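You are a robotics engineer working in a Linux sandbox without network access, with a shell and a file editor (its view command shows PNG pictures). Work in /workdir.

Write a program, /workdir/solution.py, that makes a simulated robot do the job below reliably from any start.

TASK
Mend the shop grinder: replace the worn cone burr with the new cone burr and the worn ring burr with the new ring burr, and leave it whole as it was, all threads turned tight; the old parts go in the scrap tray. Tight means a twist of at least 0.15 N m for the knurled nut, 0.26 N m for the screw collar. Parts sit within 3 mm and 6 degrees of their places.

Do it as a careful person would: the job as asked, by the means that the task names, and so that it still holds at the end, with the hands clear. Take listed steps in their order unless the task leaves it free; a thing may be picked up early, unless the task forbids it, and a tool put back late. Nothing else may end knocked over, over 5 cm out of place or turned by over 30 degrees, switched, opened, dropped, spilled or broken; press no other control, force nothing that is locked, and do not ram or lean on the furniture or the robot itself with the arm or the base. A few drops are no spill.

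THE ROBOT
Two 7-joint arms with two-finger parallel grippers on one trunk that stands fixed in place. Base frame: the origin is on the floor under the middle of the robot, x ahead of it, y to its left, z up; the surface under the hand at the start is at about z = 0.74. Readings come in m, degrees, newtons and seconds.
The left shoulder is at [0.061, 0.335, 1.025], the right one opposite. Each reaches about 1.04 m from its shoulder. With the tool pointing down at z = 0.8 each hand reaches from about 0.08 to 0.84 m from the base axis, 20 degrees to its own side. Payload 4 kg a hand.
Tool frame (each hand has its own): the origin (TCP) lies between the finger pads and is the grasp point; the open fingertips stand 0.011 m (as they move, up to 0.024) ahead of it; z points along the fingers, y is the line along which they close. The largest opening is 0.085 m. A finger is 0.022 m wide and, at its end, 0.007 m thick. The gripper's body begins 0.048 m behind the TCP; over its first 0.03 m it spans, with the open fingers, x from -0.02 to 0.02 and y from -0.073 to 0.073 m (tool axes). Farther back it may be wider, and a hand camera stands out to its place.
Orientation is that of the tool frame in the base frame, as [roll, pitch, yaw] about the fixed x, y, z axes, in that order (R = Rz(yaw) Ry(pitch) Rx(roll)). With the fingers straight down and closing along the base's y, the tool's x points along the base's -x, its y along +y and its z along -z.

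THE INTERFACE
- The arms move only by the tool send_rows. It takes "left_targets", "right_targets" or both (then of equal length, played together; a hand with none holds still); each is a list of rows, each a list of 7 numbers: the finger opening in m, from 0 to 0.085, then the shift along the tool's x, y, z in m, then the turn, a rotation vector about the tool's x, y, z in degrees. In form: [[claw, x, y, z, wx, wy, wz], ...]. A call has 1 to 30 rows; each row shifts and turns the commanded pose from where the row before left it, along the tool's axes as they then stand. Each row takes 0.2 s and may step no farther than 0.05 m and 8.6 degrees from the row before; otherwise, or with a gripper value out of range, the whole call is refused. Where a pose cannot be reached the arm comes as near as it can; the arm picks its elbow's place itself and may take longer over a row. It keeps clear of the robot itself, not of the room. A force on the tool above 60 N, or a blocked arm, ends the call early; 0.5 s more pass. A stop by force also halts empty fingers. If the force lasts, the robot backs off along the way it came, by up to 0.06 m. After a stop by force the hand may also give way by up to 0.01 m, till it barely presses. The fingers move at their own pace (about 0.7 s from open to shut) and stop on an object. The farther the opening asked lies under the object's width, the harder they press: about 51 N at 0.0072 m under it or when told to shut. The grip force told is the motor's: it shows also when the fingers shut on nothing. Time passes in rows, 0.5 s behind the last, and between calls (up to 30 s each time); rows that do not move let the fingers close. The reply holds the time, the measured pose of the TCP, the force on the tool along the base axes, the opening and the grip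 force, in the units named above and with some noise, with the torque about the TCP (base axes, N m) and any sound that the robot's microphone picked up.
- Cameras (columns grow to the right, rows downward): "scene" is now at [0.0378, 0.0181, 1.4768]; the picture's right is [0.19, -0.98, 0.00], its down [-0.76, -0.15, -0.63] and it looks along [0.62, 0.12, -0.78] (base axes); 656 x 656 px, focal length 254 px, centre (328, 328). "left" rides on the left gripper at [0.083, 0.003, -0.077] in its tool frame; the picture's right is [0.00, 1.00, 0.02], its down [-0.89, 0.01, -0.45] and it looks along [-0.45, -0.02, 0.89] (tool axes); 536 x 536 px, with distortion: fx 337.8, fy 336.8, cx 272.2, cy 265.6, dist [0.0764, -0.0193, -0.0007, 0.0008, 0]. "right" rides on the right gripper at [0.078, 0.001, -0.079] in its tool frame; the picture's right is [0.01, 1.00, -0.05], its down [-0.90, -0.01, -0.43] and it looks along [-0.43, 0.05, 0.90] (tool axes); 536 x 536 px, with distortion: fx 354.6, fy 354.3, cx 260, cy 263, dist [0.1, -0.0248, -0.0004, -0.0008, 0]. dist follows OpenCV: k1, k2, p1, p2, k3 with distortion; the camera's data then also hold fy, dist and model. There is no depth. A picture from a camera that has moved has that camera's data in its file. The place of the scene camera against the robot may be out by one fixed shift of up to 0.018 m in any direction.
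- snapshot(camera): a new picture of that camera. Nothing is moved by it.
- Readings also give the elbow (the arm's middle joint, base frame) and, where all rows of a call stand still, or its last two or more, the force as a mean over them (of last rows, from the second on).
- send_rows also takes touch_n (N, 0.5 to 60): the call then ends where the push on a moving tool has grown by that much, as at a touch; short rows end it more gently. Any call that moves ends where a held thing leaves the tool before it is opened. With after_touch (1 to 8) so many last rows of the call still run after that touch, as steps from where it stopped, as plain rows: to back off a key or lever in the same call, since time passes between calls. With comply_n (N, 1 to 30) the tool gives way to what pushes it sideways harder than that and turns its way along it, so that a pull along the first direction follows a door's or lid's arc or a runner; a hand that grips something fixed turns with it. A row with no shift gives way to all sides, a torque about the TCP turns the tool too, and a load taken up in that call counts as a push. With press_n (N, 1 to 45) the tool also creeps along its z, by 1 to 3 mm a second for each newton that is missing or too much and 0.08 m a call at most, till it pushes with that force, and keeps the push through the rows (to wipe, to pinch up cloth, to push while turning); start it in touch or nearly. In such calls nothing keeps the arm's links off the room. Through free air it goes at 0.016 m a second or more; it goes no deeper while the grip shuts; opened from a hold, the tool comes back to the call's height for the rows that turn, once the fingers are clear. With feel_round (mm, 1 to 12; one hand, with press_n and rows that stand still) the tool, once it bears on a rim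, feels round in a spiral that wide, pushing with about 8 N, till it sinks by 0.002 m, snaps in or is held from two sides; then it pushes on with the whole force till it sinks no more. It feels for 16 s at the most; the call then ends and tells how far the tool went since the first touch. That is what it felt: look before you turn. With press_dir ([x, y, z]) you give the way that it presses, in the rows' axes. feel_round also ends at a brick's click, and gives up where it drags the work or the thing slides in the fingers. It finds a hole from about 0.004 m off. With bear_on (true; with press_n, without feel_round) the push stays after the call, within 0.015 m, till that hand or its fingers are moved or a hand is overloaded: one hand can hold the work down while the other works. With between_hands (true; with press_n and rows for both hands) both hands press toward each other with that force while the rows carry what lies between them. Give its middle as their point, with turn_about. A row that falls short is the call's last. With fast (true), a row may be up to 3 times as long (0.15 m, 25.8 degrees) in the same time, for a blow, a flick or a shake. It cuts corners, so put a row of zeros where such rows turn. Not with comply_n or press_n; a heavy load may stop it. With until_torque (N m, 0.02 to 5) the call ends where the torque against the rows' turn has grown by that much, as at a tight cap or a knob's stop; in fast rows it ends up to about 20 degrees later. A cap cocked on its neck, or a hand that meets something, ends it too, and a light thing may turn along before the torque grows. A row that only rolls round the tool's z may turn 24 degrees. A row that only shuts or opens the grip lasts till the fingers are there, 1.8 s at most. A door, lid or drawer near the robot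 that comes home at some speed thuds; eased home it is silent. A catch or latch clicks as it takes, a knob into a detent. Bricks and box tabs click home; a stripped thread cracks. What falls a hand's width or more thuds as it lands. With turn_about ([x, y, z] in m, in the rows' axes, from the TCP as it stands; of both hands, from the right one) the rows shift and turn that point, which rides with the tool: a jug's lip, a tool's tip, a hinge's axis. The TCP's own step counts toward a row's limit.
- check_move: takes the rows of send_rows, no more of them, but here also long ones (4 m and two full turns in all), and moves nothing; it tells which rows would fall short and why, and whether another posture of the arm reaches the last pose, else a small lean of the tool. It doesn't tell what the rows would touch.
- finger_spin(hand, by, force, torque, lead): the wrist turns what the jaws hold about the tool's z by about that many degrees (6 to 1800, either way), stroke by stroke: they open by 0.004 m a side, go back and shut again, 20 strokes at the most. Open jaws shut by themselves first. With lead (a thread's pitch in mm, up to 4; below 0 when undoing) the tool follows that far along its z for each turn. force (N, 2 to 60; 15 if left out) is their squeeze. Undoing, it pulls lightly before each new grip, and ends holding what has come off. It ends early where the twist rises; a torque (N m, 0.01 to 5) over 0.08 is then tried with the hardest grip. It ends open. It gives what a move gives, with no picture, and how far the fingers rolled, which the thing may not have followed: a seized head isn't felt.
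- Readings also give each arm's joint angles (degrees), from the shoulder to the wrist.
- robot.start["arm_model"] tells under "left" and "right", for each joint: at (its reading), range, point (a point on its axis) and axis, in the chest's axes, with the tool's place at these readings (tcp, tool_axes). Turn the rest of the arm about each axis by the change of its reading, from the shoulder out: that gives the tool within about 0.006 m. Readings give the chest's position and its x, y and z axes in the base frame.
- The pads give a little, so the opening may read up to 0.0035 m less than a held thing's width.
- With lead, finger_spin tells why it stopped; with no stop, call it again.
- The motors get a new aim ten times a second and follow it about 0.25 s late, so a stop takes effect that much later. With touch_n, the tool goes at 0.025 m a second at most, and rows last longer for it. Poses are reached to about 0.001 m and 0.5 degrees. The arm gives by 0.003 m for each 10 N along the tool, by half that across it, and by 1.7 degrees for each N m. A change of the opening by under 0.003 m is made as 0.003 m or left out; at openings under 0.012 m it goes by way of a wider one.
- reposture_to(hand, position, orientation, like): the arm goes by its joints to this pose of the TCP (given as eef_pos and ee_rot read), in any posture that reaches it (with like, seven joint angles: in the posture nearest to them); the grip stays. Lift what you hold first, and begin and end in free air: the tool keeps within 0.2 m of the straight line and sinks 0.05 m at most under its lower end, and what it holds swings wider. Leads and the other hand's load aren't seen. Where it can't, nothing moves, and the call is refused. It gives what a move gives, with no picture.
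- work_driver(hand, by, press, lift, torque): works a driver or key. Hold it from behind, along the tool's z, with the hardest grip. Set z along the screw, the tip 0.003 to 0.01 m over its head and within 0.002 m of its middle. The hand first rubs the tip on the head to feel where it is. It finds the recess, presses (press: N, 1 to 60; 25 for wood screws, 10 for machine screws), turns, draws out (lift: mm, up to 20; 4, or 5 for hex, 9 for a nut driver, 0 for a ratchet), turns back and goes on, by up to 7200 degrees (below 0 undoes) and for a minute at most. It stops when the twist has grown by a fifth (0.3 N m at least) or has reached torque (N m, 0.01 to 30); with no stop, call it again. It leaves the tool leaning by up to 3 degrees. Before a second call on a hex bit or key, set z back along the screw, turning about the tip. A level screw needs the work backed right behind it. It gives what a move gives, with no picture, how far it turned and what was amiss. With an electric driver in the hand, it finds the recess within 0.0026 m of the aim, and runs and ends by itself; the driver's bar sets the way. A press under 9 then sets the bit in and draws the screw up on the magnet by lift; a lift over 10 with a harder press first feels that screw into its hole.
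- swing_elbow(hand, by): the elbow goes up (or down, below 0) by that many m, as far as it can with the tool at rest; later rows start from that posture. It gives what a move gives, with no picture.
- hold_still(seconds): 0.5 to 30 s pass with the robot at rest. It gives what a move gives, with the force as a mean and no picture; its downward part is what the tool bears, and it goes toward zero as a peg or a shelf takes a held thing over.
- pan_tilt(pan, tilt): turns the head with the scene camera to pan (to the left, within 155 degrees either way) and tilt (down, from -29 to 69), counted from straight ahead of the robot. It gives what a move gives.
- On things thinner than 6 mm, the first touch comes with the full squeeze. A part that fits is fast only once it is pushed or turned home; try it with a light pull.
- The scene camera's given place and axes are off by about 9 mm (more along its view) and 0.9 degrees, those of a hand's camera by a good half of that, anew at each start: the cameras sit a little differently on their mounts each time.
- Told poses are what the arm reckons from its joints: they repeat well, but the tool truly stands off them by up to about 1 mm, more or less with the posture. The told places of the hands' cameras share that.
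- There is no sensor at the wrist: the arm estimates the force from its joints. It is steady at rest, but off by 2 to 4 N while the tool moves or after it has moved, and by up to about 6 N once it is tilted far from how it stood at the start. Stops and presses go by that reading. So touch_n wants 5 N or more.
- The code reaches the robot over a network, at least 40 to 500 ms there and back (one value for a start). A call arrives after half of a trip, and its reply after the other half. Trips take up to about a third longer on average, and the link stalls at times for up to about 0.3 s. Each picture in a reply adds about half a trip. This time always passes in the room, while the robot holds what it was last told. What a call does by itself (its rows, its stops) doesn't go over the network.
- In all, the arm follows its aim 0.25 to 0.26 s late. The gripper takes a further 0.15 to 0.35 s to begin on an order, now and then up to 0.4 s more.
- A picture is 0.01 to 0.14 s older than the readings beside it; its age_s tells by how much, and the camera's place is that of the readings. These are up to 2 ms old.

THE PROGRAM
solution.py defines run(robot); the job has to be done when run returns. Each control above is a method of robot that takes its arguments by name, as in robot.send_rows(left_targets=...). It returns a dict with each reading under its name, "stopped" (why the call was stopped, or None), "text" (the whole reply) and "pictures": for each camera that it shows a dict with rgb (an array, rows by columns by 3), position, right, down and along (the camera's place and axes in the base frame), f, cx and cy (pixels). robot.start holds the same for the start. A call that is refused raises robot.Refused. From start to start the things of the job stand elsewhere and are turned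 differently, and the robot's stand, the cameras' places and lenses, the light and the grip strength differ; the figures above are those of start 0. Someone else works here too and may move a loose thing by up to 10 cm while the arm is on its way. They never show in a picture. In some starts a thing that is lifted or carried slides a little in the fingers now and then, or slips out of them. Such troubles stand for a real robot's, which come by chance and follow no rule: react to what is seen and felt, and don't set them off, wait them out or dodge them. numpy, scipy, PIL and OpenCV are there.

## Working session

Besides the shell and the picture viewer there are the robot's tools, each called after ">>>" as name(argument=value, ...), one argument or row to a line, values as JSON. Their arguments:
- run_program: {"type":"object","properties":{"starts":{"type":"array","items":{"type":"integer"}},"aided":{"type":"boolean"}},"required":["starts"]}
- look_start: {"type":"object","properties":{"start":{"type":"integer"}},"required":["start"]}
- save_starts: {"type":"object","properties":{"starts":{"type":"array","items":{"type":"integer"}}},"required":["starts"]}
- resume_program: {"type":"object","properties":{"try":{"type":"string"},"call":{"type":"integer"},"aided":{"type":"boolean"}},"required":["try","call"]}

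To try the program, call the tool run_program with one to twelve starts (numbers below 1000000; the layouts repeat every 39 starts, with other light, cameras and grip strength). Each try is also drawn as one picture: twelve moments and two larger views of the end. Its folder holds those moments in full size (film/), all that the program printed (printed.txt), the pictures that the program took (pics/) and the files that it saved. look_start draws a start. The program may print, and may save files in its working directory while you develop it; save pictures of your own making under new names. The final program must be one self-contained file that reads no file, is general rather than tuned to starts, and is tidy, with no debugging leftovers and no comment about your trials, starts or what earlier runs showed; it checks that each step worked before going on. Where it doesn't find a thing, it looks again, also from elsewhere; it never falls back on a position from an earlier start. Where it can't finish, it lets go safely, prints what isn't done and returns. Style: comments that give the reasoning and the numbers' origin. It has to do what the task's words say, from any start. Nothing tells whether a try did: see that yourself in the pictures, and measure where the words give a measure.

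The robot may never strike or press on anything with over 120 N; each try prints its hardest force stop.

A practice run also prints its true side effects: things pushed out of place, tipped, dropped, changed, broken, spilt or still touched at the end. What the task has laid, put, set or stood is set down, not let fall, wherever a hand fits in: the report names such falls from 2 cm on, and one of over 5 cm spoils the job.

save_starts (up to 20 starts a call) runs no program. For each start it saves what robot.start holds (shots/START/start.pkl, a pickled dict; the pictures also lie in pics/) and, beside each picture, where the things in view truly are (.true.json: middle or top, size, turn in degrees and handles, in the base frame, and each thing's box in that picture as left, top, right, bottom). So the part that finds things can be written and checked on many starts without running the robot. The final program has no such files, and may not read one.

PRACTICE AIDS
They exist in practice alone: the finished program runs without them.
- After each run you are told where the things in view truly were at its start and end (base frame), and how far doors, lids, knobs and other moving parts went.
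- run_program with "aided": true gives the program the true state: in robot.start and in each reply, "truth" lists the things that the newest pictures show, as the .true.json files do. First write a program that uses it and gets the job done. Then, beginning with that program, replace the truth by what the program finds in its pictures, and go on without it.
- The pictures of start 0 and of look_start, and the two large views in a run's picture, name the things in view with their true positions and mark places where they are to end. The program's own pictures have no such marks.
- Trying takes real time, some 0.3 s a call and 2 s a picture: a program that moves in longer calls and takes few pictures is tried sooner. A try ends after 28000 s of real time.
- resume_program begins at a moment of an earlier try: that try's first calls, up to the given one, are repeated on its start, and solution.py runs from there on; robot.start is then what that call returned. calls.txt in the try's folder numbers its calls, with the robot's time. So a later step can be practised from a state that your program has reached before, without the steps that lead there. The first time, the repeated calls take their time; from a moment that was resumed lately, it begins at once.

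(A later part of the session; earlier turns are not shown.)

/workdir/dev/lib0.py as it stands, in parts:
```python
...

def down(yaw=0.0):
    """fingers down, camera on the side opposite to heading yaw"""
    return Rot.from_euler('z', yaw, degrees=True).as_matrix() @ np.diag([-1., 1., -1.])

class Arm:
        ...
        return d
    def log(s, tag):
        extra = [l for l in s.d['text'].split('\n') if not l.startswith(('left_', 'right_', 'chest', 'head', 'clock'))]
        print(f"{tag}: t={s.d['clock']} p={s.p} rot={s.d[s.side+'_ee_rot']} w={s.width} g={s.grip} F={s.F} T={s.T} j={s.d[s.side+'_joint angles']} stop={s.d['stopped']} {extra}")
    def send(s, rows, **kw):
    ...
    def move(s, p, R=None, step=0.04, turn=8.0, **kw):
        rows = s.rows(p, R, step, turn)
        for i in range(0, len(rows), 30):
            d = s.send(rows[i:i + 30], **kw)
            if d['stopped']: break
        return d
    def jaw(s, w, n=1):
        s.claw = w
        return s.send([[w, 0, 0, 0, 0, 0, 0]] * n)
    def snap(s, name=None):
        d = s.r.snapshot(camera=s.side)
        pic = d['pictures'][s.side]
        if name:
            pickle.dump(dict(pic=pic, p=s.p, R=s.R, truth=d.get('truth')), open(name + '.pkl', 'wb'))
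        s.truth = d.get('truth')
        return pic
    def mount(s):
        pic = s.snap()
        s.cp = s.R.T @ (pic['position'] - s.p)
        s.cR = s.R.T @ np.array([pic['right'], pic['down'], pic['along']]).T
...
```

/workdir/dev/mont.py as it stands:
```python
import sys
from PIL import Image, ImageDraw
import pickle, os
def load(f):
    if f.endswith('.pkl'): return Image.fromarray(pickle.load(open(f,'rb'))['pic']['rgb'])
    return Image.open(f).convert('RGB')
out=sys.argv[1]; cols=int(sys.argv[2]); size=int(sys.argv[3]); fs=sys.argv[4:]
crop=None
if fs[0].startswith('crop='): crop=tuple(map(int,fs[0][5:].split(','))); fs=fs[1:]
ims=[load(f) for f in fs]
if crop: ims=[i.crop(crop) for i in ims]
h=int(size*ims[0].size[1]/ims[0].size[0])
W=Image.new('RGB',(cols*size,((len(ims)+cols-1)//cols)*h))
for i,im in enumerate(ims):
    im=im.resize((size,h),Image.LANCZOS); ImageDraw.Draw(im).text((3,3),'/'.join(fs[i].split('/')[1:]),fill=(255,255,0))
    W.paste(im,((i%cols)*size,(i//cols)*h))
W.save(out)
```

View /workdir/pics/a.png

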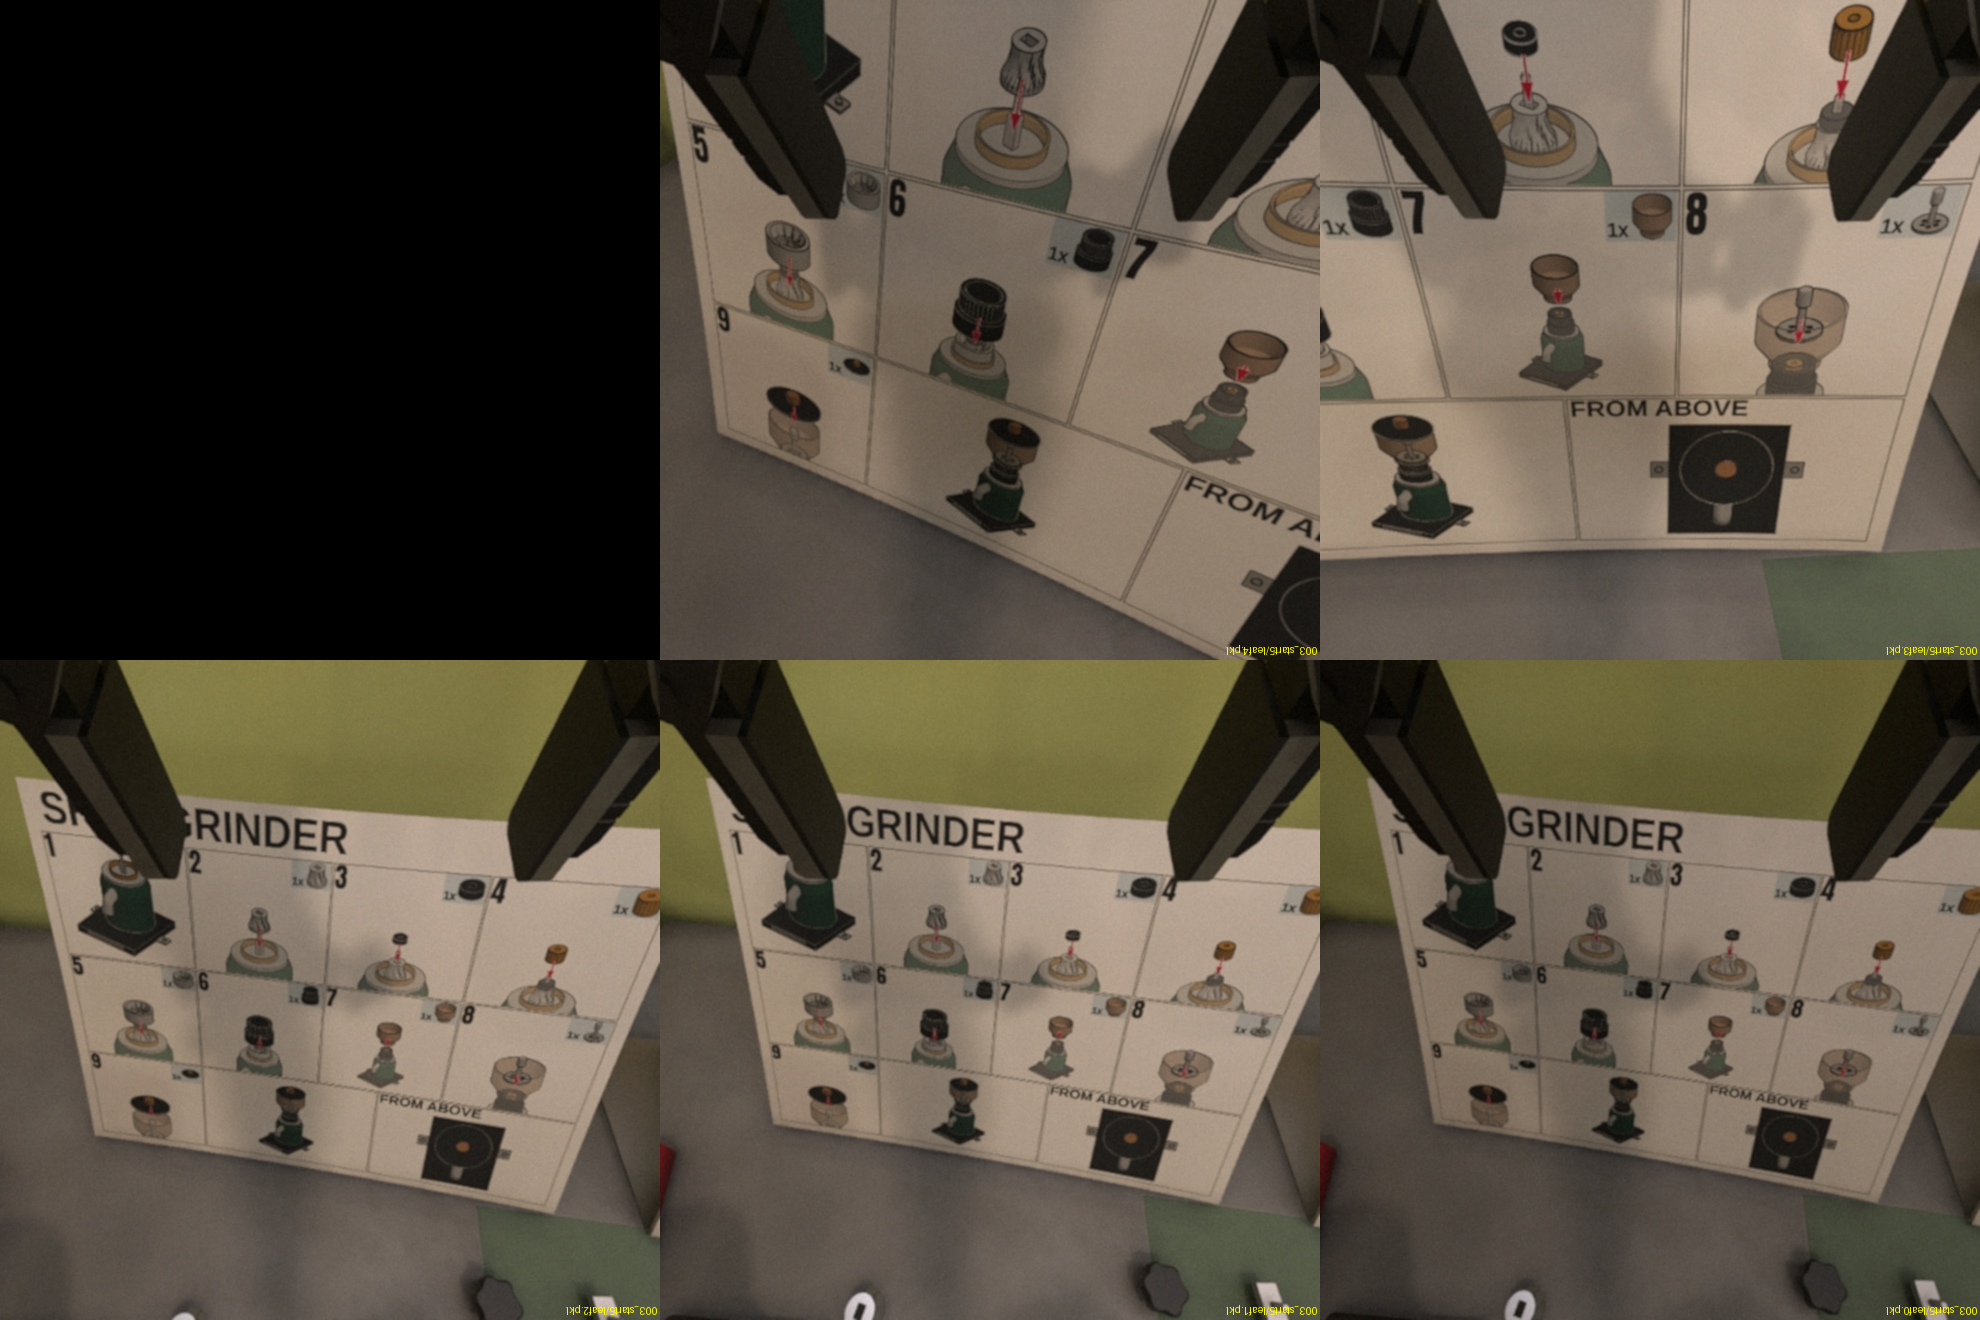

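View /workdir/pics/b.png

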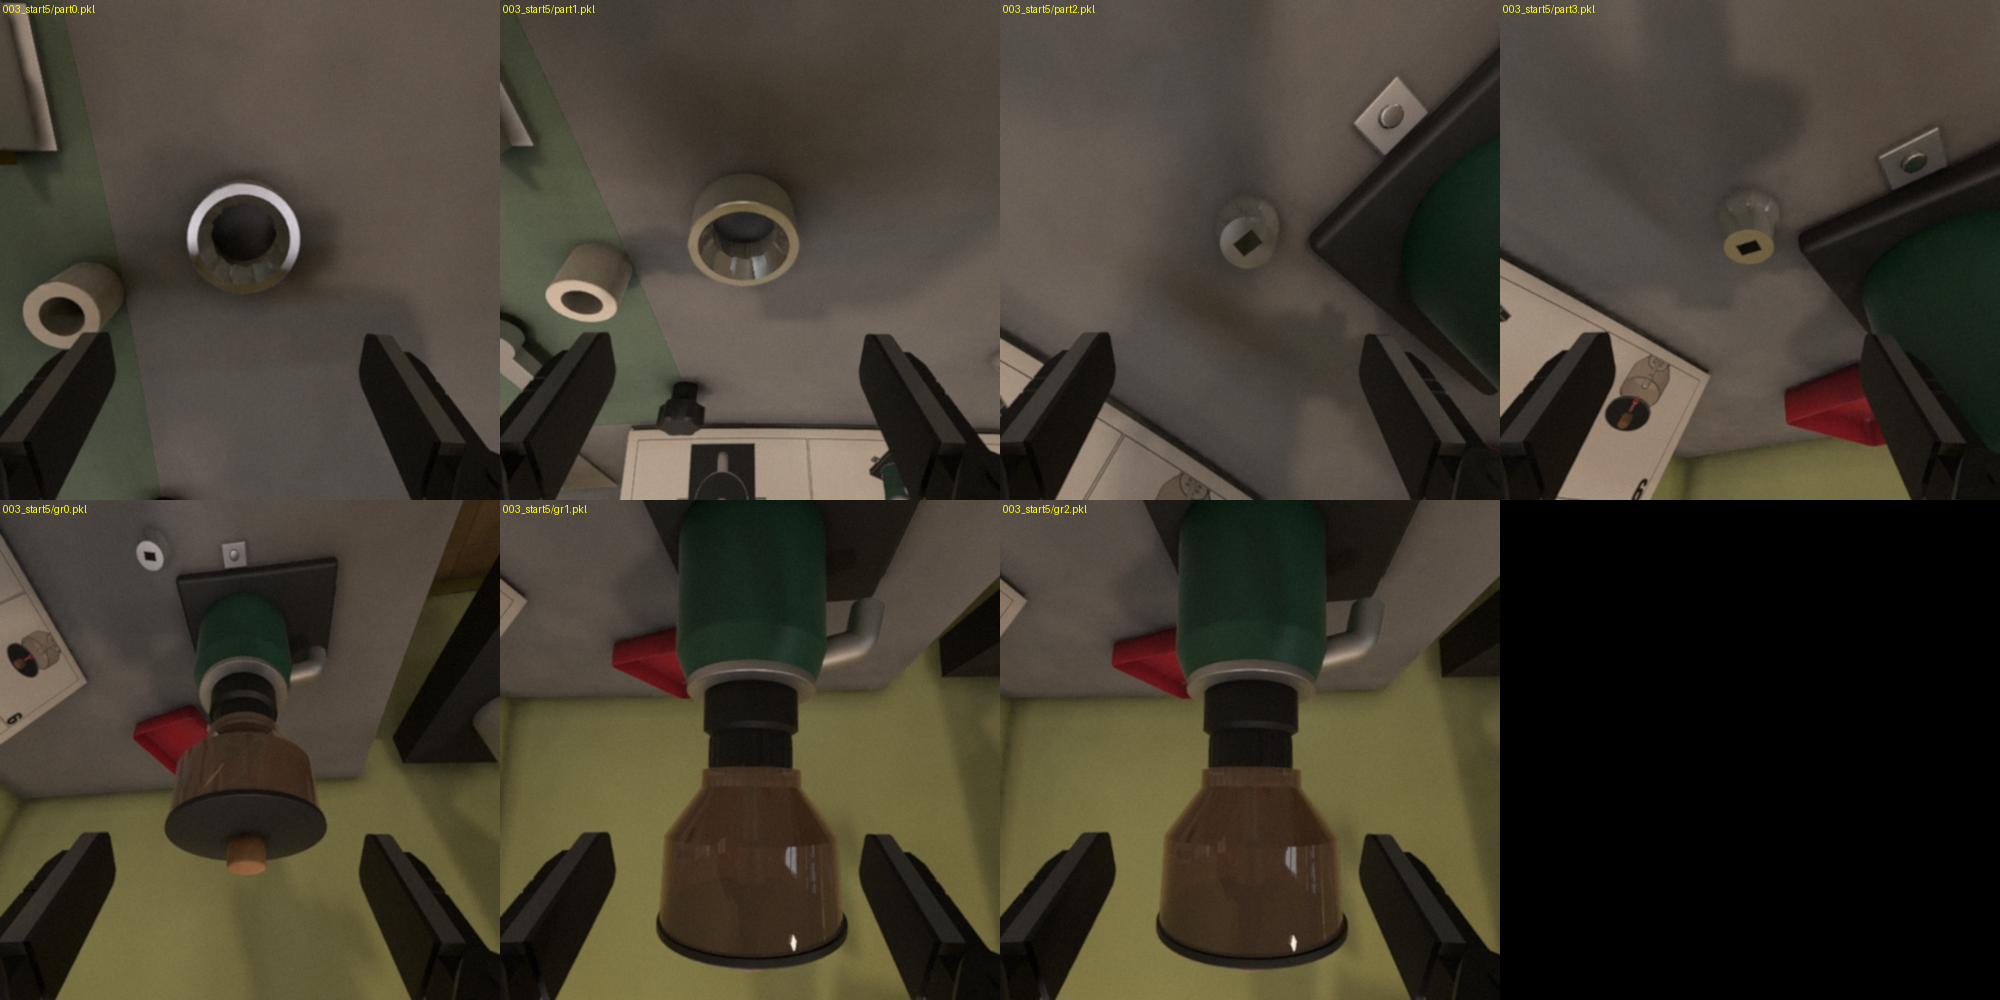

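```bash
cd /workdir; python3 -c "
import pickle
for n in 'leaf0 leaf4 part0 part1 part2 part3 gr0 gr1'.split():
    d=pickle.load(open(f'runs/003_start5/{n}.pkl','rb'))
    print(n,[(t['name'],t['yaw']) for t in d['truth'] if t['name'] in ('bean hopper','screw collar')])
"
cat >> dev/lib0.py <<'E'

SKIP = {'tumbler', 'white bush', 'steel arm', 'chaff brush', 'washing-up liquid', 'outlet gate', 'slotted block', 'leaflet', 'star knob', 'thick bleach bottle', 'wooden ribs', 'scrap tray'}
def show(truth):
    for t in truth or []:
        if t['name'] not in SKIP: print('   ', {k: v for k, v in t.items() if k != 'box'}.values())
E
cat > dev/p2.py <<'E'
def run(robot):
    b = Arm(robot, 'right'); b.move([0.35,-0.38,1.15], down(-20)); b.log('right away')
    a = Arm(robot, 'left'); a.mount()
    G = np.array([0.6,0.106,0]); Z=np.array([0,0,1.])
    R = down(-90)
    a.move(G+Z*1.06,R); a.log('above'); a.snap('lid0'); show(a.truth)
    a.jaw(0.045)
    a.move(G+Z*1.008,R); a.log('at'); a.snap('lid1')
    a.jaw(0.015); a.log('grip'); a.snap('lid2'); show(a.truth)
    a.move(G+Z*1.03,R,step=0.005); a.log('lift'); a.snap('lid3'); show(a.truth)
    P=np.array([0.52,0.32,0])
    a.move(P+Z*1.03,R); a.move(P+Z*0.79,R); a.move(P+Z*0.76,R,touch_n=6); a.log('set')
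    a.jaw(0.045); a.log('open'); a.move(P+Z*0.85,R); a.snap('lid4'); show(a.truth)
    a.move(P+Z*1.05,R); a.move(G+Z*1.05,R); a.snap('h0'); show(a.truth)
    a.move(G+Z*1.02+[0,-0.05,0],R); a.snap('h1')
    a.move(G+Z*1.02,R); a.snap('h2')
E
cat dev/lib0.py dev/p2.py > solution.py
```

```text
leaf0 [('bean hopper', -85.0), ('screw collar', 92.0)]
leaf4 [('bean hopper', -85.0), ('screw collar', 92.0)]
part0 [('bean hopper', -85.0), ('screw collar', 92.0)]
part1 [('bean hopper', -85.0), ('screw collar', 92.0)]
part2 [('bean hopper', -70.0), ('screw collar', 103.0)]
part3 [('bean hopper', -107.0), ('screw collar', 98.0)]
gr0 [('bean hopper', -107.0), ('screw collar', 98.0)]
gr1 [('bean hopper', -107.0), ('screw collar', 98.0)]
```

>>> run_program(
  starts=[0],
  aided=true,
)

```text
start 0: the program ran to its end; ended at 21 s after 24 calls; force stops 0; side effects: none; picture: runs/004_start0/film.png
truly, at the start (base frame, m): new cone burr middle [0.427, -0.076, 0.752], turned 128.0 degrees; new ring burr middle [0.537, -0.068, 0.751], turned 138.0 degrees; bean hopper middle [0.6, 0.106, 0.939], turned -98.0 degrees; hopper lid middle [0.6, 0.106, 0.992], turned -98.0 degrees; screw collar middle [0.6, 0.106, 0.88], turned -98.0 degrees; scrap tray top [0.73, 0.3, 0.743], turned -81.0 degrees; outlet gate middle [0.414, -0.195, 0.782], turned -134.0 degrees; slotted block middle [0.414, -0.195, 0.751], turned -134.0 degrees; white bush middle [0.523, -0.228, 0.753], turned -120.0 degrees
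truly, at the end (base frame, m): new cone burr middle [0.427, -0.076, 0.752], turned 128.0 degrees; new ring burr middle [0.537, -0.068, 0.751], turned 138.0 degrees; bean hopper middle [0.6, 0.106, 0.939], turned -98.0 degrees; hopper lid middle [0.6, 0.106, 0.992], turned -98.0 degrees; screw collar middle [0.6, 0.106, 0.88], turned -98.0 degrees; scrap tray top [0.73, 0.3, 0.743], turned -81.0 degrees; scrap tray middle [0.73, 0.3, 0.754], turned -81.0 degrees; outlet gate middle [0.414, -0.195, 0.782], turned -134.0 degrees; brass arm middle [0.514, -0.383, 0.761], turned -8.0 degrees; steel arm middle [0.522, -0.323, 0.753], turned -8.0 degrees; slotted block middle [0.414, -0.195, 0.751], turned -134.0 degrees
ict_values(['bean hopper', [0.6, 0.106, 0.939], [0.1, 0.1, 0.087], -98.0, 0, [0.896, 0.982]])
    dict_values(['hopper lid', [0.6, 0.106, 0.992], [0.104, 0.104, 0.031], -98.0, 0, [0.976, 1.007]])
    dict_values(['screw collar', [0.6, 0.106, 0.88], [0.06, 0.06, 0.048], -98.0, 0, [0.856, 0.904]])
    dict_values(['brass arm', [0.514, -0.383, 0.761], [0.252, 0.034, 0.027], -8.0, 0, [0.747, 0.775]])
set: t=14.8 p=[0.5199 0.1566 1.0611] rot=[177.9, 0.3, 115.1] w=0.0153 g=0.1 F=[-0.2 -0.1  0.1] T=[-0.02 -0.09 -0.03] j=[-11.2, 63.2, -112.2, 71.8, 71.0, 117.3, 174.7] stop=stopped in row 1 (left hand): the arm was blocked; the commanded pose is now the measured one ["left joints allow a turn about the tool's z of: [0.0, -360.0]", 'the left forearm leant on something, up to 68 N', 'hardest press of base, trunk or arm so far: 68 N', 'stops so far: 2', 'stopped in row 1 (left hand): the arm was blocked; the commanded pose is now the measured one']
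open: t=16.0 p=[0.5199 0.1565 1.0611] rot=[177.9, 0.4, 115.1] w=0.0453 g=0.0 F=[-0.2 -0.1  0. ] T=[-0.02 -0.09 -0.05] j=[-11.2, 63.1, -112.2, 71.8, 71.0, 117.3, 174.7] stop=None ["left joints allow a turn about the tool's z of: [0.0, -360.0]", 'hardest press of base, trunk or arm so far: 68 N', 'stops so far: 2']
    dict_values(['new cone burr', [0.427, -0.076, 0.752], [0.03, 0.03, 0.024], 128.0, 0, [0.74, 0.764]])
    dict_values(['new ring burr', [0.537, -0.068, 0.751], [0.045, 0.046, 0.022], 138.0, 0, [0.74, 0.762]])
    dict_values(['bean hopper', [0.6, 0.106, 0.939], [0.1, 0.1, 0.087], -98.0, 0, [0.896, 0.982]])
    dict_values(['hopper lid', [0.6, 0.106, 0.992], [0.104, 0.104, 0.031], -98.0, 0, [0.976, 1.007]])
    dict_values(['screw collar', [0.6, 0.106, 0.88], [0.06, 0.06, 0.048], -98.0, 0, [0.856, 0.904]])
    dict_values(['brass arm', [0.514, -0.383, 0.761], [0.252, 0.034, 0.027], -8.0, 0, [0.747, 0.775]])
    dict_values(['new cone burr', [0.427, -0.076, 0.752], [0.03, 0.03, 0.024], 128.0, 0, [0.74, 0.764]])
    dict_values(['new ring burr', [0.537, -0.068, 0.751], [0.045, 0.046, 0.022], 138.0, 0, [0.74, 0.762]])
    dict_values(['bean hopper', [0.6, 0.106, 0.939], [0.1, 0.1, 0.087], -98.0, 0, [0.896, 0.982]])
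    dict_values(['hopper lid', [0.6, 0.106, 0.992], [0.104, 0.104, 0.031], -98.0, 0, [0.976, 1.007]])
    dict_values(['screw collar', [0.6, 0.106, 0.88], [0.06, 0.06, 0.048], -98.0, 0, [0.856, 0.904]])
    dict_values(['brass arm', [0.514, -0.383, 0.761], [0.252, 0.034, 0.027], -8.0, 0, [0.747, 0.775]])
```

```bash
cd /workdir; r=$(ls -d runs/* | tail -1); cat $r/printed.txt; tail -1 $r/calls.txt; python3 dev/mont.py pics/a.png 4 500 $r/lid*.pkl $r/h*.pkl
```

```text
right away: t=2.9 p=[ 0.3508 -0.379   1.1498] rot=[-180.0, 0.2, 160.2] w=0.0852 g=0.1 F=[ 0.8 -0.4 -0.1] T=[0.06 0.   0.09] j=[9.1, -3.4, 17.5, 90.6, 1.1, 92.4, 168.6] stop=None ["right joints allow a turn about the tool's z of: [340.0, 0.0]"]
above: t=5.8 p=[0.5217 0.158  1.1058] rot=[179.9, 0.3, 122.0] w=0.0852 g=0.2 F=[-0.9  0.4 -0.3] T=[-0.04 -0.18 -0.06] j=[-10.5, 56.0, -105.8, 62.1, 64.2, 117.2, 175.2] stop=None ['left hand out of reach, approached as far as the arm can: row 8 (row 8: joint 6, 7 at its end (1 is at the shoulder); short by 0.007 m and 2.0 degrees)', "left joints allow a turn about the tool's z of: [0.0, -360.0]"]
    dict_values(['new cone burr', [0.427, -0.076, 0.752], [0.03, 0.03, 0.024], 128.0, 0, [0.74, 0.764]])
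    dict_values(['new ring burr', [0.537, -0.068, 0.751], [0.045, 0.046, 0.022], 138.0, 0, [0.74, 0.762]])
    dict_values(['bean hopper', [0.6, 0.106, 0.939], [0.1, 0.1, 0.087], -98.0, 0, [0.896, 0.982]])
    dict_values(['hopper lid', [0.6, 0.106, 0.992], [0.104, 0.104, 0.031], -98.0, 0, [0.976, 1.007]])
    dict_values(['screw collar', [0.6, 0.106, 0.88], [0.06, 0.06, 0.048], -98.0, 0, [0.856, 0.904]])
    dict_values(['brass arm', [0.514, -0.383, 0.761], [0.252, 0.034, 0.027], -8.0, 0, [0.747, 0.775]])
at: t=8.1 p=[0.5224 0.1573 1.1031] rot=[179.8, 0.2, 121.5] w=0.0453 g=0.0 F=[ 0.1  0.4 -0.9] T=[-0.09  0.   -0.08] j=[-10.3, 56.6, -106.5, 62.4, 65.1, 117.5, 175.3] stop=None ['left hand out of reach, approached as far as the arm can: row 1 (row 1: joint 6, 7 at its end (1 is at the shoulder); short by 0.024 m and 6.0 degrees)', "left joints allow a turn about the tool's z of: [0.0, -360.0]"]
grip: t=9.3 p=[0.5224 0.1572 1.1031] rot=[179.8, 0.2, 121.5] w=0.0153 g=0.0 F=[ 0.1  0.4 -0.9] T=[-0.08  0.01 -0.1 ] j=[-10.3, 56.7, -106.5, 62.4, 65.1, 117.5, 175.3] stop=None ["left joints allow a turn about the tool's z of: [0.0, -360.0]"]
    dict_values(['new cone burr', [0.427, -0.076, 0.752], [0.03, 0.03, 0.024], 128.0, 0, [0.74, 0.764]])
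    dict_values(['new ring burr', [0.537, -0.068, 0.751], [0.045, 0.046, 0.022], 138.0, 0, [0.74, 0.762]])
    dict_values(['bean hopper', [0.6, 0.106, 0.939], [0.1, 0.1, 0.087], -98.0, 0, [0.896, 0.982]])
    dict_values(['hopper lid', [0.6, 0.106, 0.992], [0.104, 0.104, 0.031], -98.0, 0, [0.976, 1.007]])
    dict_values(['screw collar', [0.6, 0.106, 0.88], [0.06, 0.06, 0.048], -98.0, 0, [0.856, 0.904]])
    dict_values(['brass arm', [0.514, -0.383, 0.761], [0.252, 0.034, 0.027], -8.0, 0, [0.747, 0.775]])
lift: t=10.8 p=[0.5247 0.1517 1.0931] rot=[179.4, 0.8, 119.6] w=0.0153 g=0.1 F=[-0.7 -0.1  0.4] T=[ 0.11 -0.03  0.01] j=[-10.0, 58.4, -108.1, 64.1, 67.0, 117.1, 175.4] stop=None ['left hand out of reach, approached as far as the arm can: row 4 (row 4: joint 6, 7 at its end (1 is at the shoulder); short by 0.003 m and 1.0 degrees)', "left joints allow a turn about the tool's z of: [0.0, -360.0]"]
    dict_values(['new cone burr', [0.427, -0.076, 0.752], [0.03, 0.03, 0.024], 128.0, 0, [0.74, 0.764]])
    dict_values(['new ring burr', [0.537, -0.068, 0.751], [0.045, 0.046, 0.022], 138.0, 0, [0.74, 0.762]])
    dict_values(['bean hopper', [0.6, 0.106, 0.939], [0.1, 0.1, 0.087], -98.0, 0, [0.896, 0.982]])
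    dict_values(['hopper lid', [0.6, 0.106, 0.992], [0.104, 0.104, 0.031], -98.0, 0, [0.976, 1.007]])
    dict_values(['screw collar', [0.6, 0.106, 0.88], [0.06, 0.06, 0.048], -98.0, 0, [0.856, 0.904]])
    dict_values(['brass arm', [0.514, -0.383, 0.761], [0.252, 0.034, 0.027], -8.0, 0, [0.747, 0.775]])
set: t=14.8 p=[0.5199 0.1566 1.0611] rot=[177.9, 0.3, 115.1] w=0.0153 g=0.1 F=[-0.2 -0.1  0.1] T=[-0.02 -0.09 -0.03] j=[-11.2, 63.2, -112.2, 71.8, 71.0, 117.3, 174.7] stop=stopped in row 1 (left hand): the arm was blocked; the commanded pose is now the measured one ["left joints allow a turn about the tool's z of: [0.0, -360.0]", 'the left forearm leant on something, up to 68 N', 'hardest press of base, trunk or arm so far: 68 N', 'stops so far: 2', 'stopped in row 1 (left hand): the arm was blocked; the commanded pose is now the measured one']
open: t=16.0 p=[0.5199 0.1565 1.0611] rot=[177.9, 0.4, 115.1] w=0.0453 g=0.0 F=[-0.2 -0.1  0. ] T=[-0.02 -0.09 -0.05] j=[-11.2, 63.1, -112.2, 71.8, 71.0, 117.3, 174.7] stop=None ["left joints allow a turn about the tool's z of: [0.0, -360.0]", 'hardest press of base, trunk or arm so far: 68 N', 'stops so far: 2']
    dict_values(['new cone burr', [0.427, -0.076, 0.752], [0.03, 0.03, 0.024], 128.0, 0, [0.74, 0.764]])
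    dict_values(['new ring burr', [0.537, -0.068, 0.751], [0.045, 0.046, 0.022], 138.0, 0, [0.74, 0.762]])
    dict_values(['bean hopper', [0.6, 0.106, 0.939], [0.1, 0.1, 0.087], -98.0, 0, [0.896, 0.982]])
    dict_values(['hopper lid', [0.6, 0.106, 0.992], [0.104, 0.104, 0.031], -98.0, 0, [0.976, 1.007]])
    dict_values(['screw collar', [0.6, 0.106, 0.88], [0.06, 0.06, 0.048], -98.0, 0, [0.856, 0.904]])
    dict_values(['brass arm', [0.514, -0.383, 0.761], [0.252, 0.034, 0.027], -8.0, 0, [0.747, 0.775]])
    dict_values(['new cone burr', [0.427, -0.076, 0.752], [0.03, 0.03, 0.024], 128.0, 0, [0.74, 0.764]])
    dict_values(['new ring burr', [0.537, -0.068, 0.751], [0.045, 0.046, 0.022], 138.0, 0, [0.74, 0.762]])
    dict_values(['bean hopper', [0.6, 0.106, 0.939], [0.1, 0.1, 0.087], -98.0, 0, [0.896, 0.982]])
    dict_values(['hopper lid', [0.6, 0.106, 0.992], [0.104, 0.104, 0.031], -98.0, 0, [0.976, 1.007]])
    dict_values(['screw collar', [0.6, 0.106, 0.88], [0.06, 0.06, 0.048], -98.0, 0, [0.856, 0.904]])
    dict_values(['brass arm', [0.514, -0.383, 0.761], [0.252, 0.034, 0.027], -8.0, 0, [0.747, 0.775]])
24 21.2 s snapshot
```

View /workdir/pics/a.png

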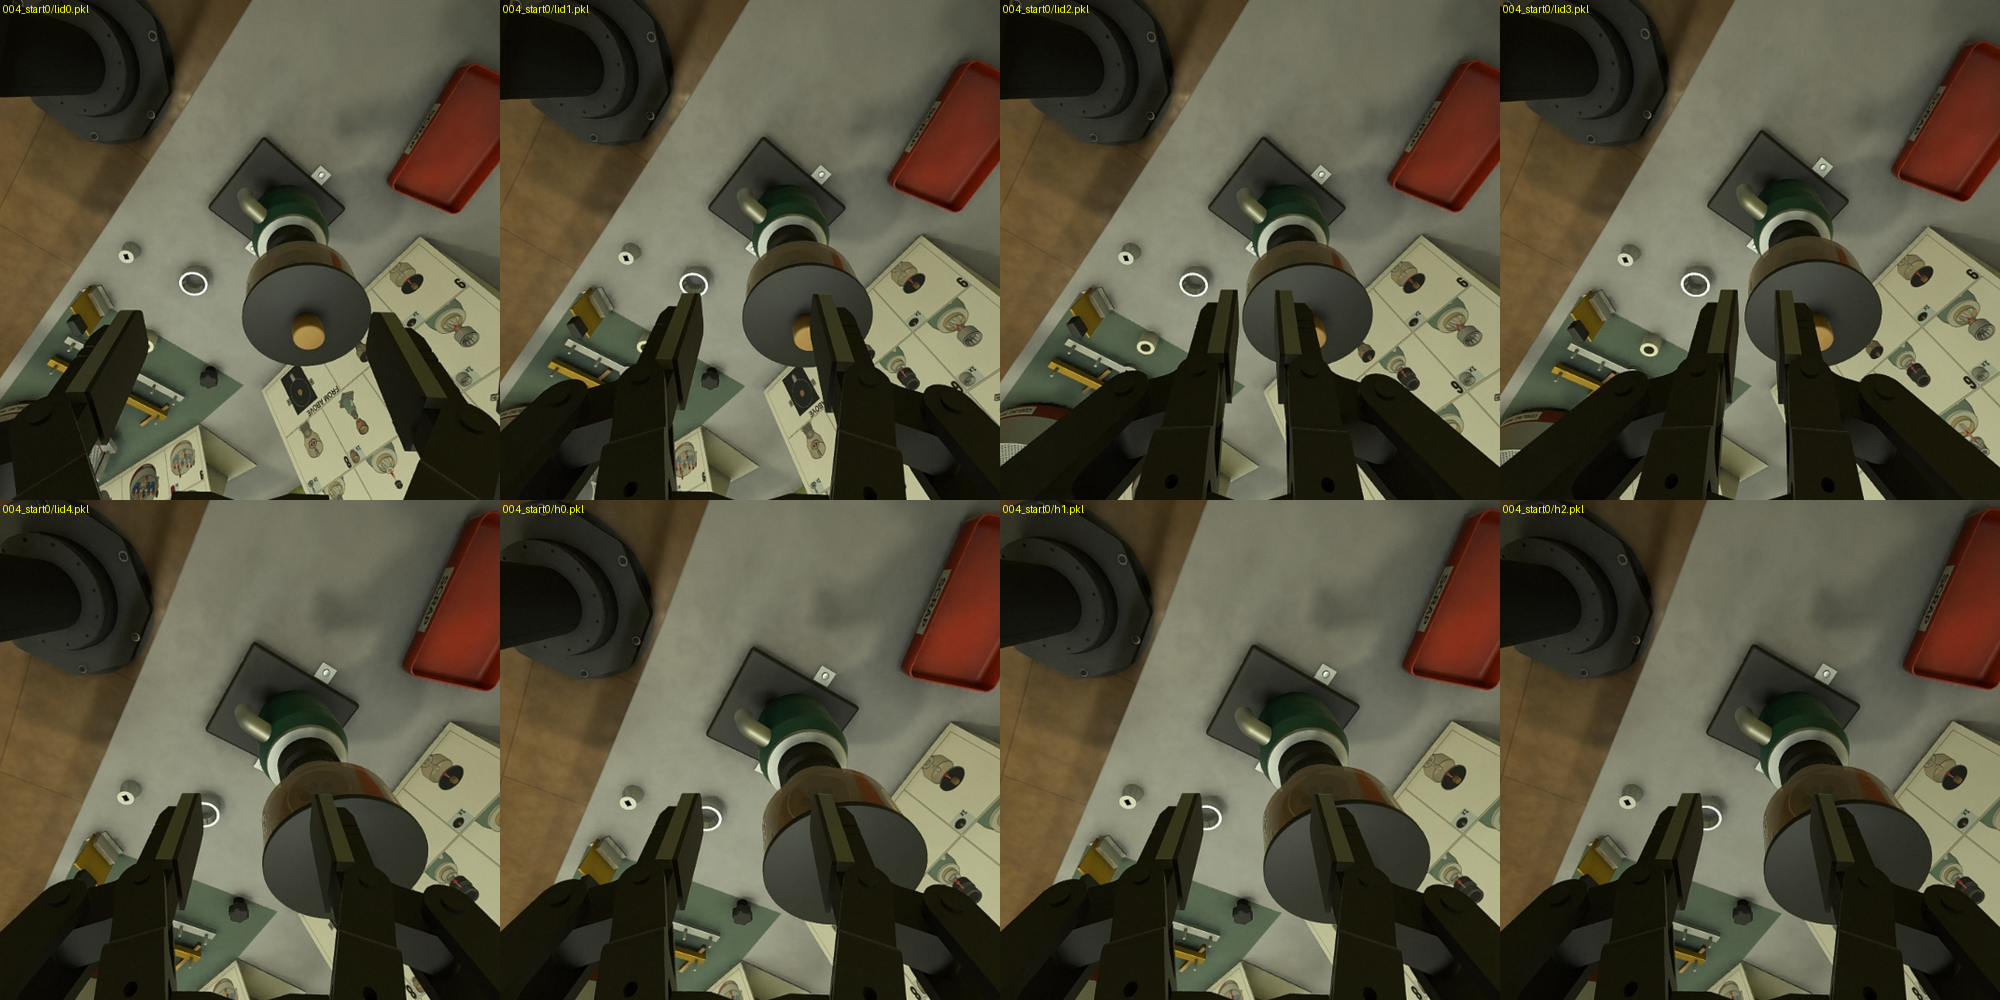

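```bash
cd /workdir; python3 - <<'E'
s=open('dev/lib0.py').read()
s=s.replace("def down(yaw","""_f = open('log.txt', 'w')
import builtins
def print(*a): builtins.print(*a, file=_f, flush=True)
Z = np.array([0, 0, 1.])
def down(yaw""",1)
s=s.replace("""if not l.startswith(('left_', 'right_', 'chest', 'head', 'clock'))]""","""if not l.startswith(('left_', 'right_', 'chest', 'head', 'clock', 'left joints allow','right joints allow','stops so far')) and l != s.d['stopped']]""")
s=s.replace("""j={s.d[s.side+'_joint angles']} stop={s.d['stopped']} {extra}")""","""{s.d[s.side+'_joint angles'] if j else ''} {s.d['stopped'] or ''} {extra or ''}")""").replace("def log(s, tag):","def log(s, tag, j=False):")
s=s.replace("    def jaw(s, w","""    def az(s, p):
        return np.degrees(np.arctan2(p[1] - (0.33 if s.side == 'left' else -0.33), p[0] - 0.06))
    def yaw(s):
        return np.degrees(np.arctan2(s.R[1, 1], s.R[0, 1])) - 90
    def go(s, p, yaw, **kw):
        p = np.asarray(p, float)
        y0 = s.az(s.p) + (s.yaw() - s.az(s.p)) % 360
        y1 = s.az(p) + (yaw - s.az(p)) % 360
        n = int(abs(y1 - y0) // 170) + 1
        p0 = s.p
        for i in range(1, n + 1):
            d = s.move(p0 + (p - p0) * i / n, down(y0 + (y1 - y0) * i / n), **kw)
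        return d
    def jaw(s, w""")
s=s.replace("""print('   ', {k: v for k, v in t.items() if k != 'box'}.values())""","""
            line = ' '.join(str(v) for k, v in t.items() if k != 'box')
            if _last.get(t['name']) != line: print('   ', line)
            _last[t['name']] = line""").replace("def show(truth):","_last = {}\ndef show(truth):").replace("'wooden ribs',","'wooden ribs', 'brass arm',")
open('dev/lib0.py','w').write(s)
E
cat > dev/p2.py <<'E'
def run(robot):
    b = Arm(robot, 'right'); b.go([0.35,-0.38,1.15], -60); b.log('right away',1)
    a = Arm(robot, 'left')
    G = np.array([0.6,0.106,0])
    R = down(120)
    a.go([0.5,0.2,1.12],120); a.log('turned',1)
    a.move(G+Z*1.06,R); a.log('above',1); a.snap('lid0'); show(a.truth)
    a.jaw(0.045)
    a.move(G+Z*1.01,R); a.log('at'); a.snap('lid1')
    a.jaw(0.015); a.log('grip'); a.snap('lid2'); show(a.truth)
    a.move(G+Z*1.03,R,step=0.005); a.log('lift'); a.snap('lid3'); show(a.truth)
    P=np.array([0.52,0.32,0])
    a.move(P+Z*1.03,R); a.move(P+Z*0.79,R); a.move(P+Z*0.76,R,touch_n=6); a.log('set')
    a.jaw(0.045); a.log('open',1); a.move(P+Z*0.85,R); a.snap('lid4'); show(a.truth)
    a.jaw(0.085)
    a.move(P+Z*1.05,R); a.move(G+Z*1.05,R); a.snap('h0'); show(a.truth)
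    a.move(G+Z*1.02-R[:,0]*0.05,R); a.snap('h1'); show(a.truth)
    a.move(G+Z*1.02,R); a.snap('h2'); show(a.truth)
E
cat dev/lib0.py dev/p2.py > solution.py
```

```text
(no output)
```

>>> run_program(
  starts=[0],
  aided=true,
)

```text
start 0: the program ran to its end; ended at 33 s after 25 calls; force stops 0; side effects: none; picture: runs/005_start0/film.png
truly, at the start (base frame, m): new cone burr middle [0.427, -0.076, 0.752], turned 128.0 degrees; new ring burr middle [0.537, -0.068, 0.751], turned 138.0 degrees; bean hopper middle [0.6, 0.106, 0.939], turned -98.0 degrees; hopper lid middle [0.6, 0.106, 0.992], turned -98.0 degrees; screw collar middle [0.6, 0.106, 0.88], turned -98.0 degrees; scrap tray top [0.73, 0.3, 0.743], turned -81.0 degrees; outlet gate middle [0.414, -0.195, 0.782], turned -134.0 degrees; slotted block middle [0.414, -0.195, 0.751], turned -134.0 degrees; white bush middle [0.523, -0.228, 0.753], turned -120.0 degrees
truly, at the end (base frame, m): new cone burr middle [0.427, -0.076, 0.752], turned 128.0 degrees; new ring burr middle [0.537, -0.068, 0.751], turned 138.0 degrees; bean hopper middle [0.6, 0.106, 0.939], turned -98.0 degrees; finger guard middle [0.6, 0.106, 0.938], turned -98.0 degrees; hopper lid middle [0.521, 0.32, 0.755], turned -98.0 degrees; screw collar middle [0.6, 0.106, 0.88], turned -98.0 degrees; scrap tray top [0.73, 0.3, 0.743], turned -81.0 degrees; scrap tray middle [0.73, 0.3, 0.754], turned -81.0 degrees; leaflet middle [0.877, -0.03, 0.872], turned -93.0 degrees; outlet gate middle [0.414, -0.195, 0.782], turned -134.0 degrees; brass arm middle [0.514, -0.383, 0.761], turned -8.0 degrees; white bush middle [0.523, -0.228, 0.753], turned -120.0 degrees; star knob middle [0.66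, -0.244, 0.755], turned -58.0 degrees; steel arm middle [0.522, -0.323, 0.753], turned -8.0 degrees; slotted block middle [0.414, -0.195, 0.751], turned -134.0 degrees
```

```bash
cd /workdir; r=$(ls -d runs/* | tail -1); cat $r/log.txt; tail -1 $r/calls.txt; python3 dev/mont.py pics/a.png 4 500 $r/lid*.pkl $r/h*.pkl
```

```text
right away: t=2.9 p=[ 0.3512 -0.3786  1.1498] rot=[179.9, 0.1, 120.1] w=0.0852 g=0.1 F=[0.2 0.5 0.1] T=[-0.2  -0.05  0.16] [10.0, -3.4, 18.3, 90.6, 1.1, 92.4, 128.4]  
turned: t=6.7 p=[0.5005 0.2008 1.12  ] rot=[179.9, 0.2, -59.8] w=0.0852 g=0.2 F=[-0.1  0.9  1.1] T=[-0.14  0.   -0.01] [21.3, 20.2, 8.0, 68.1, -2.7, 92.1, 45.9]  
above: t=8.2 p=[0.5995 0.1053 1.0597] rot=[179.9, 0.0, -60.0] w=0.0852 g=0.1 F=[-0.7  1.1 -0.8] T=[-0.18 -0.1  -0.06] [25.9, 39.9, 9.0, 46.1, -5.9, 94.2, 40.6]  
    new cone burr [0.427, -0.076, 0.752] [0.03, 0.03, 0.024] 128.0 0 [0.74, 0.764]
    new ring burr [0.537, -0.068, 0.751] [0.045, 0.046, 0.022] 138.0 0 [0.74, 0.762]
    bean hopper [0.6, 0.106, 0.939] [0.1, 0.1, 0.087] -98.0 0 [0.896, 0.982]
    hopper lid [0.6, 0.106, 0.992] [0.104, 0.104, 0.031] -98.0 0 [0.976, 1.007]
    screw collar [0.6, 0.106, 0.88] [0.06, 0.06, 0.048] -98.0 0 [0.856, 0.904]
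at: t=10.6 p=[0.5988 0.1059 1.0104] rot=[180.0, -0.2, -60.0] w=0.0453 g=0.0 F=[-0.6 -0.5  1.6] T=[ 0.08 -0.01 -0.01]   
grip: t=12.6 p=[0.5991 0.1064 1.0121] rot=[-179.9, 0.2, -60.0] w=0.024 g=49.1 F=[-1.1  0.2  2. ] T=[-0.06 -0.13 -0.11]   
lift: t=14.0 p=[0.6009 0.1063 1.0281] rot=[-180.0, -0.2, -60.0] w=0.024 g=48.8 F=[-1.2  0.6 -0.4] T=[-0.09 -0.2  -0.11]   
    hopper lid [0.602, 0.106, 1.008] [0.104, 0.104, 0.031] -98.0 1 [0.992, 1.024]
set: t=20.9 p=[0.52   0.32   0.7762] rot=[-180.0, -0.1, -60.1] w=0.024 g=48.7 F=[-1.3  0.   0.4] T=[ 0.04 -0.18  0.  ]  stopped in row 1 (left hand): the force on the tool changed by as much as was asked; the commanded pose now lies on the row's line, as far along as the tool got 
open: t=22.1 p=[0.52   0.3199 0.7762] rot=[-180.0, -0.1, -60.1] w=0.0456 g=0.0 F=[-1.1  0.   0. ] T=[ 0.02 -0.14  0.  ] [5.5, 41.2, 6.7, 103.4, -7.6, 35.8, 65.9]  
    hopper lid [0.521, 0.32, 0.755] [0.104, 0.104, 0.031] -98.0 0 [0.74, 0.771]
    finger guard [0.6, 0.106, 0.938] [0.054, 0.054, 0.061] -98.0 0 [0.908, 0.969]
25 32.5 s snapshot
```

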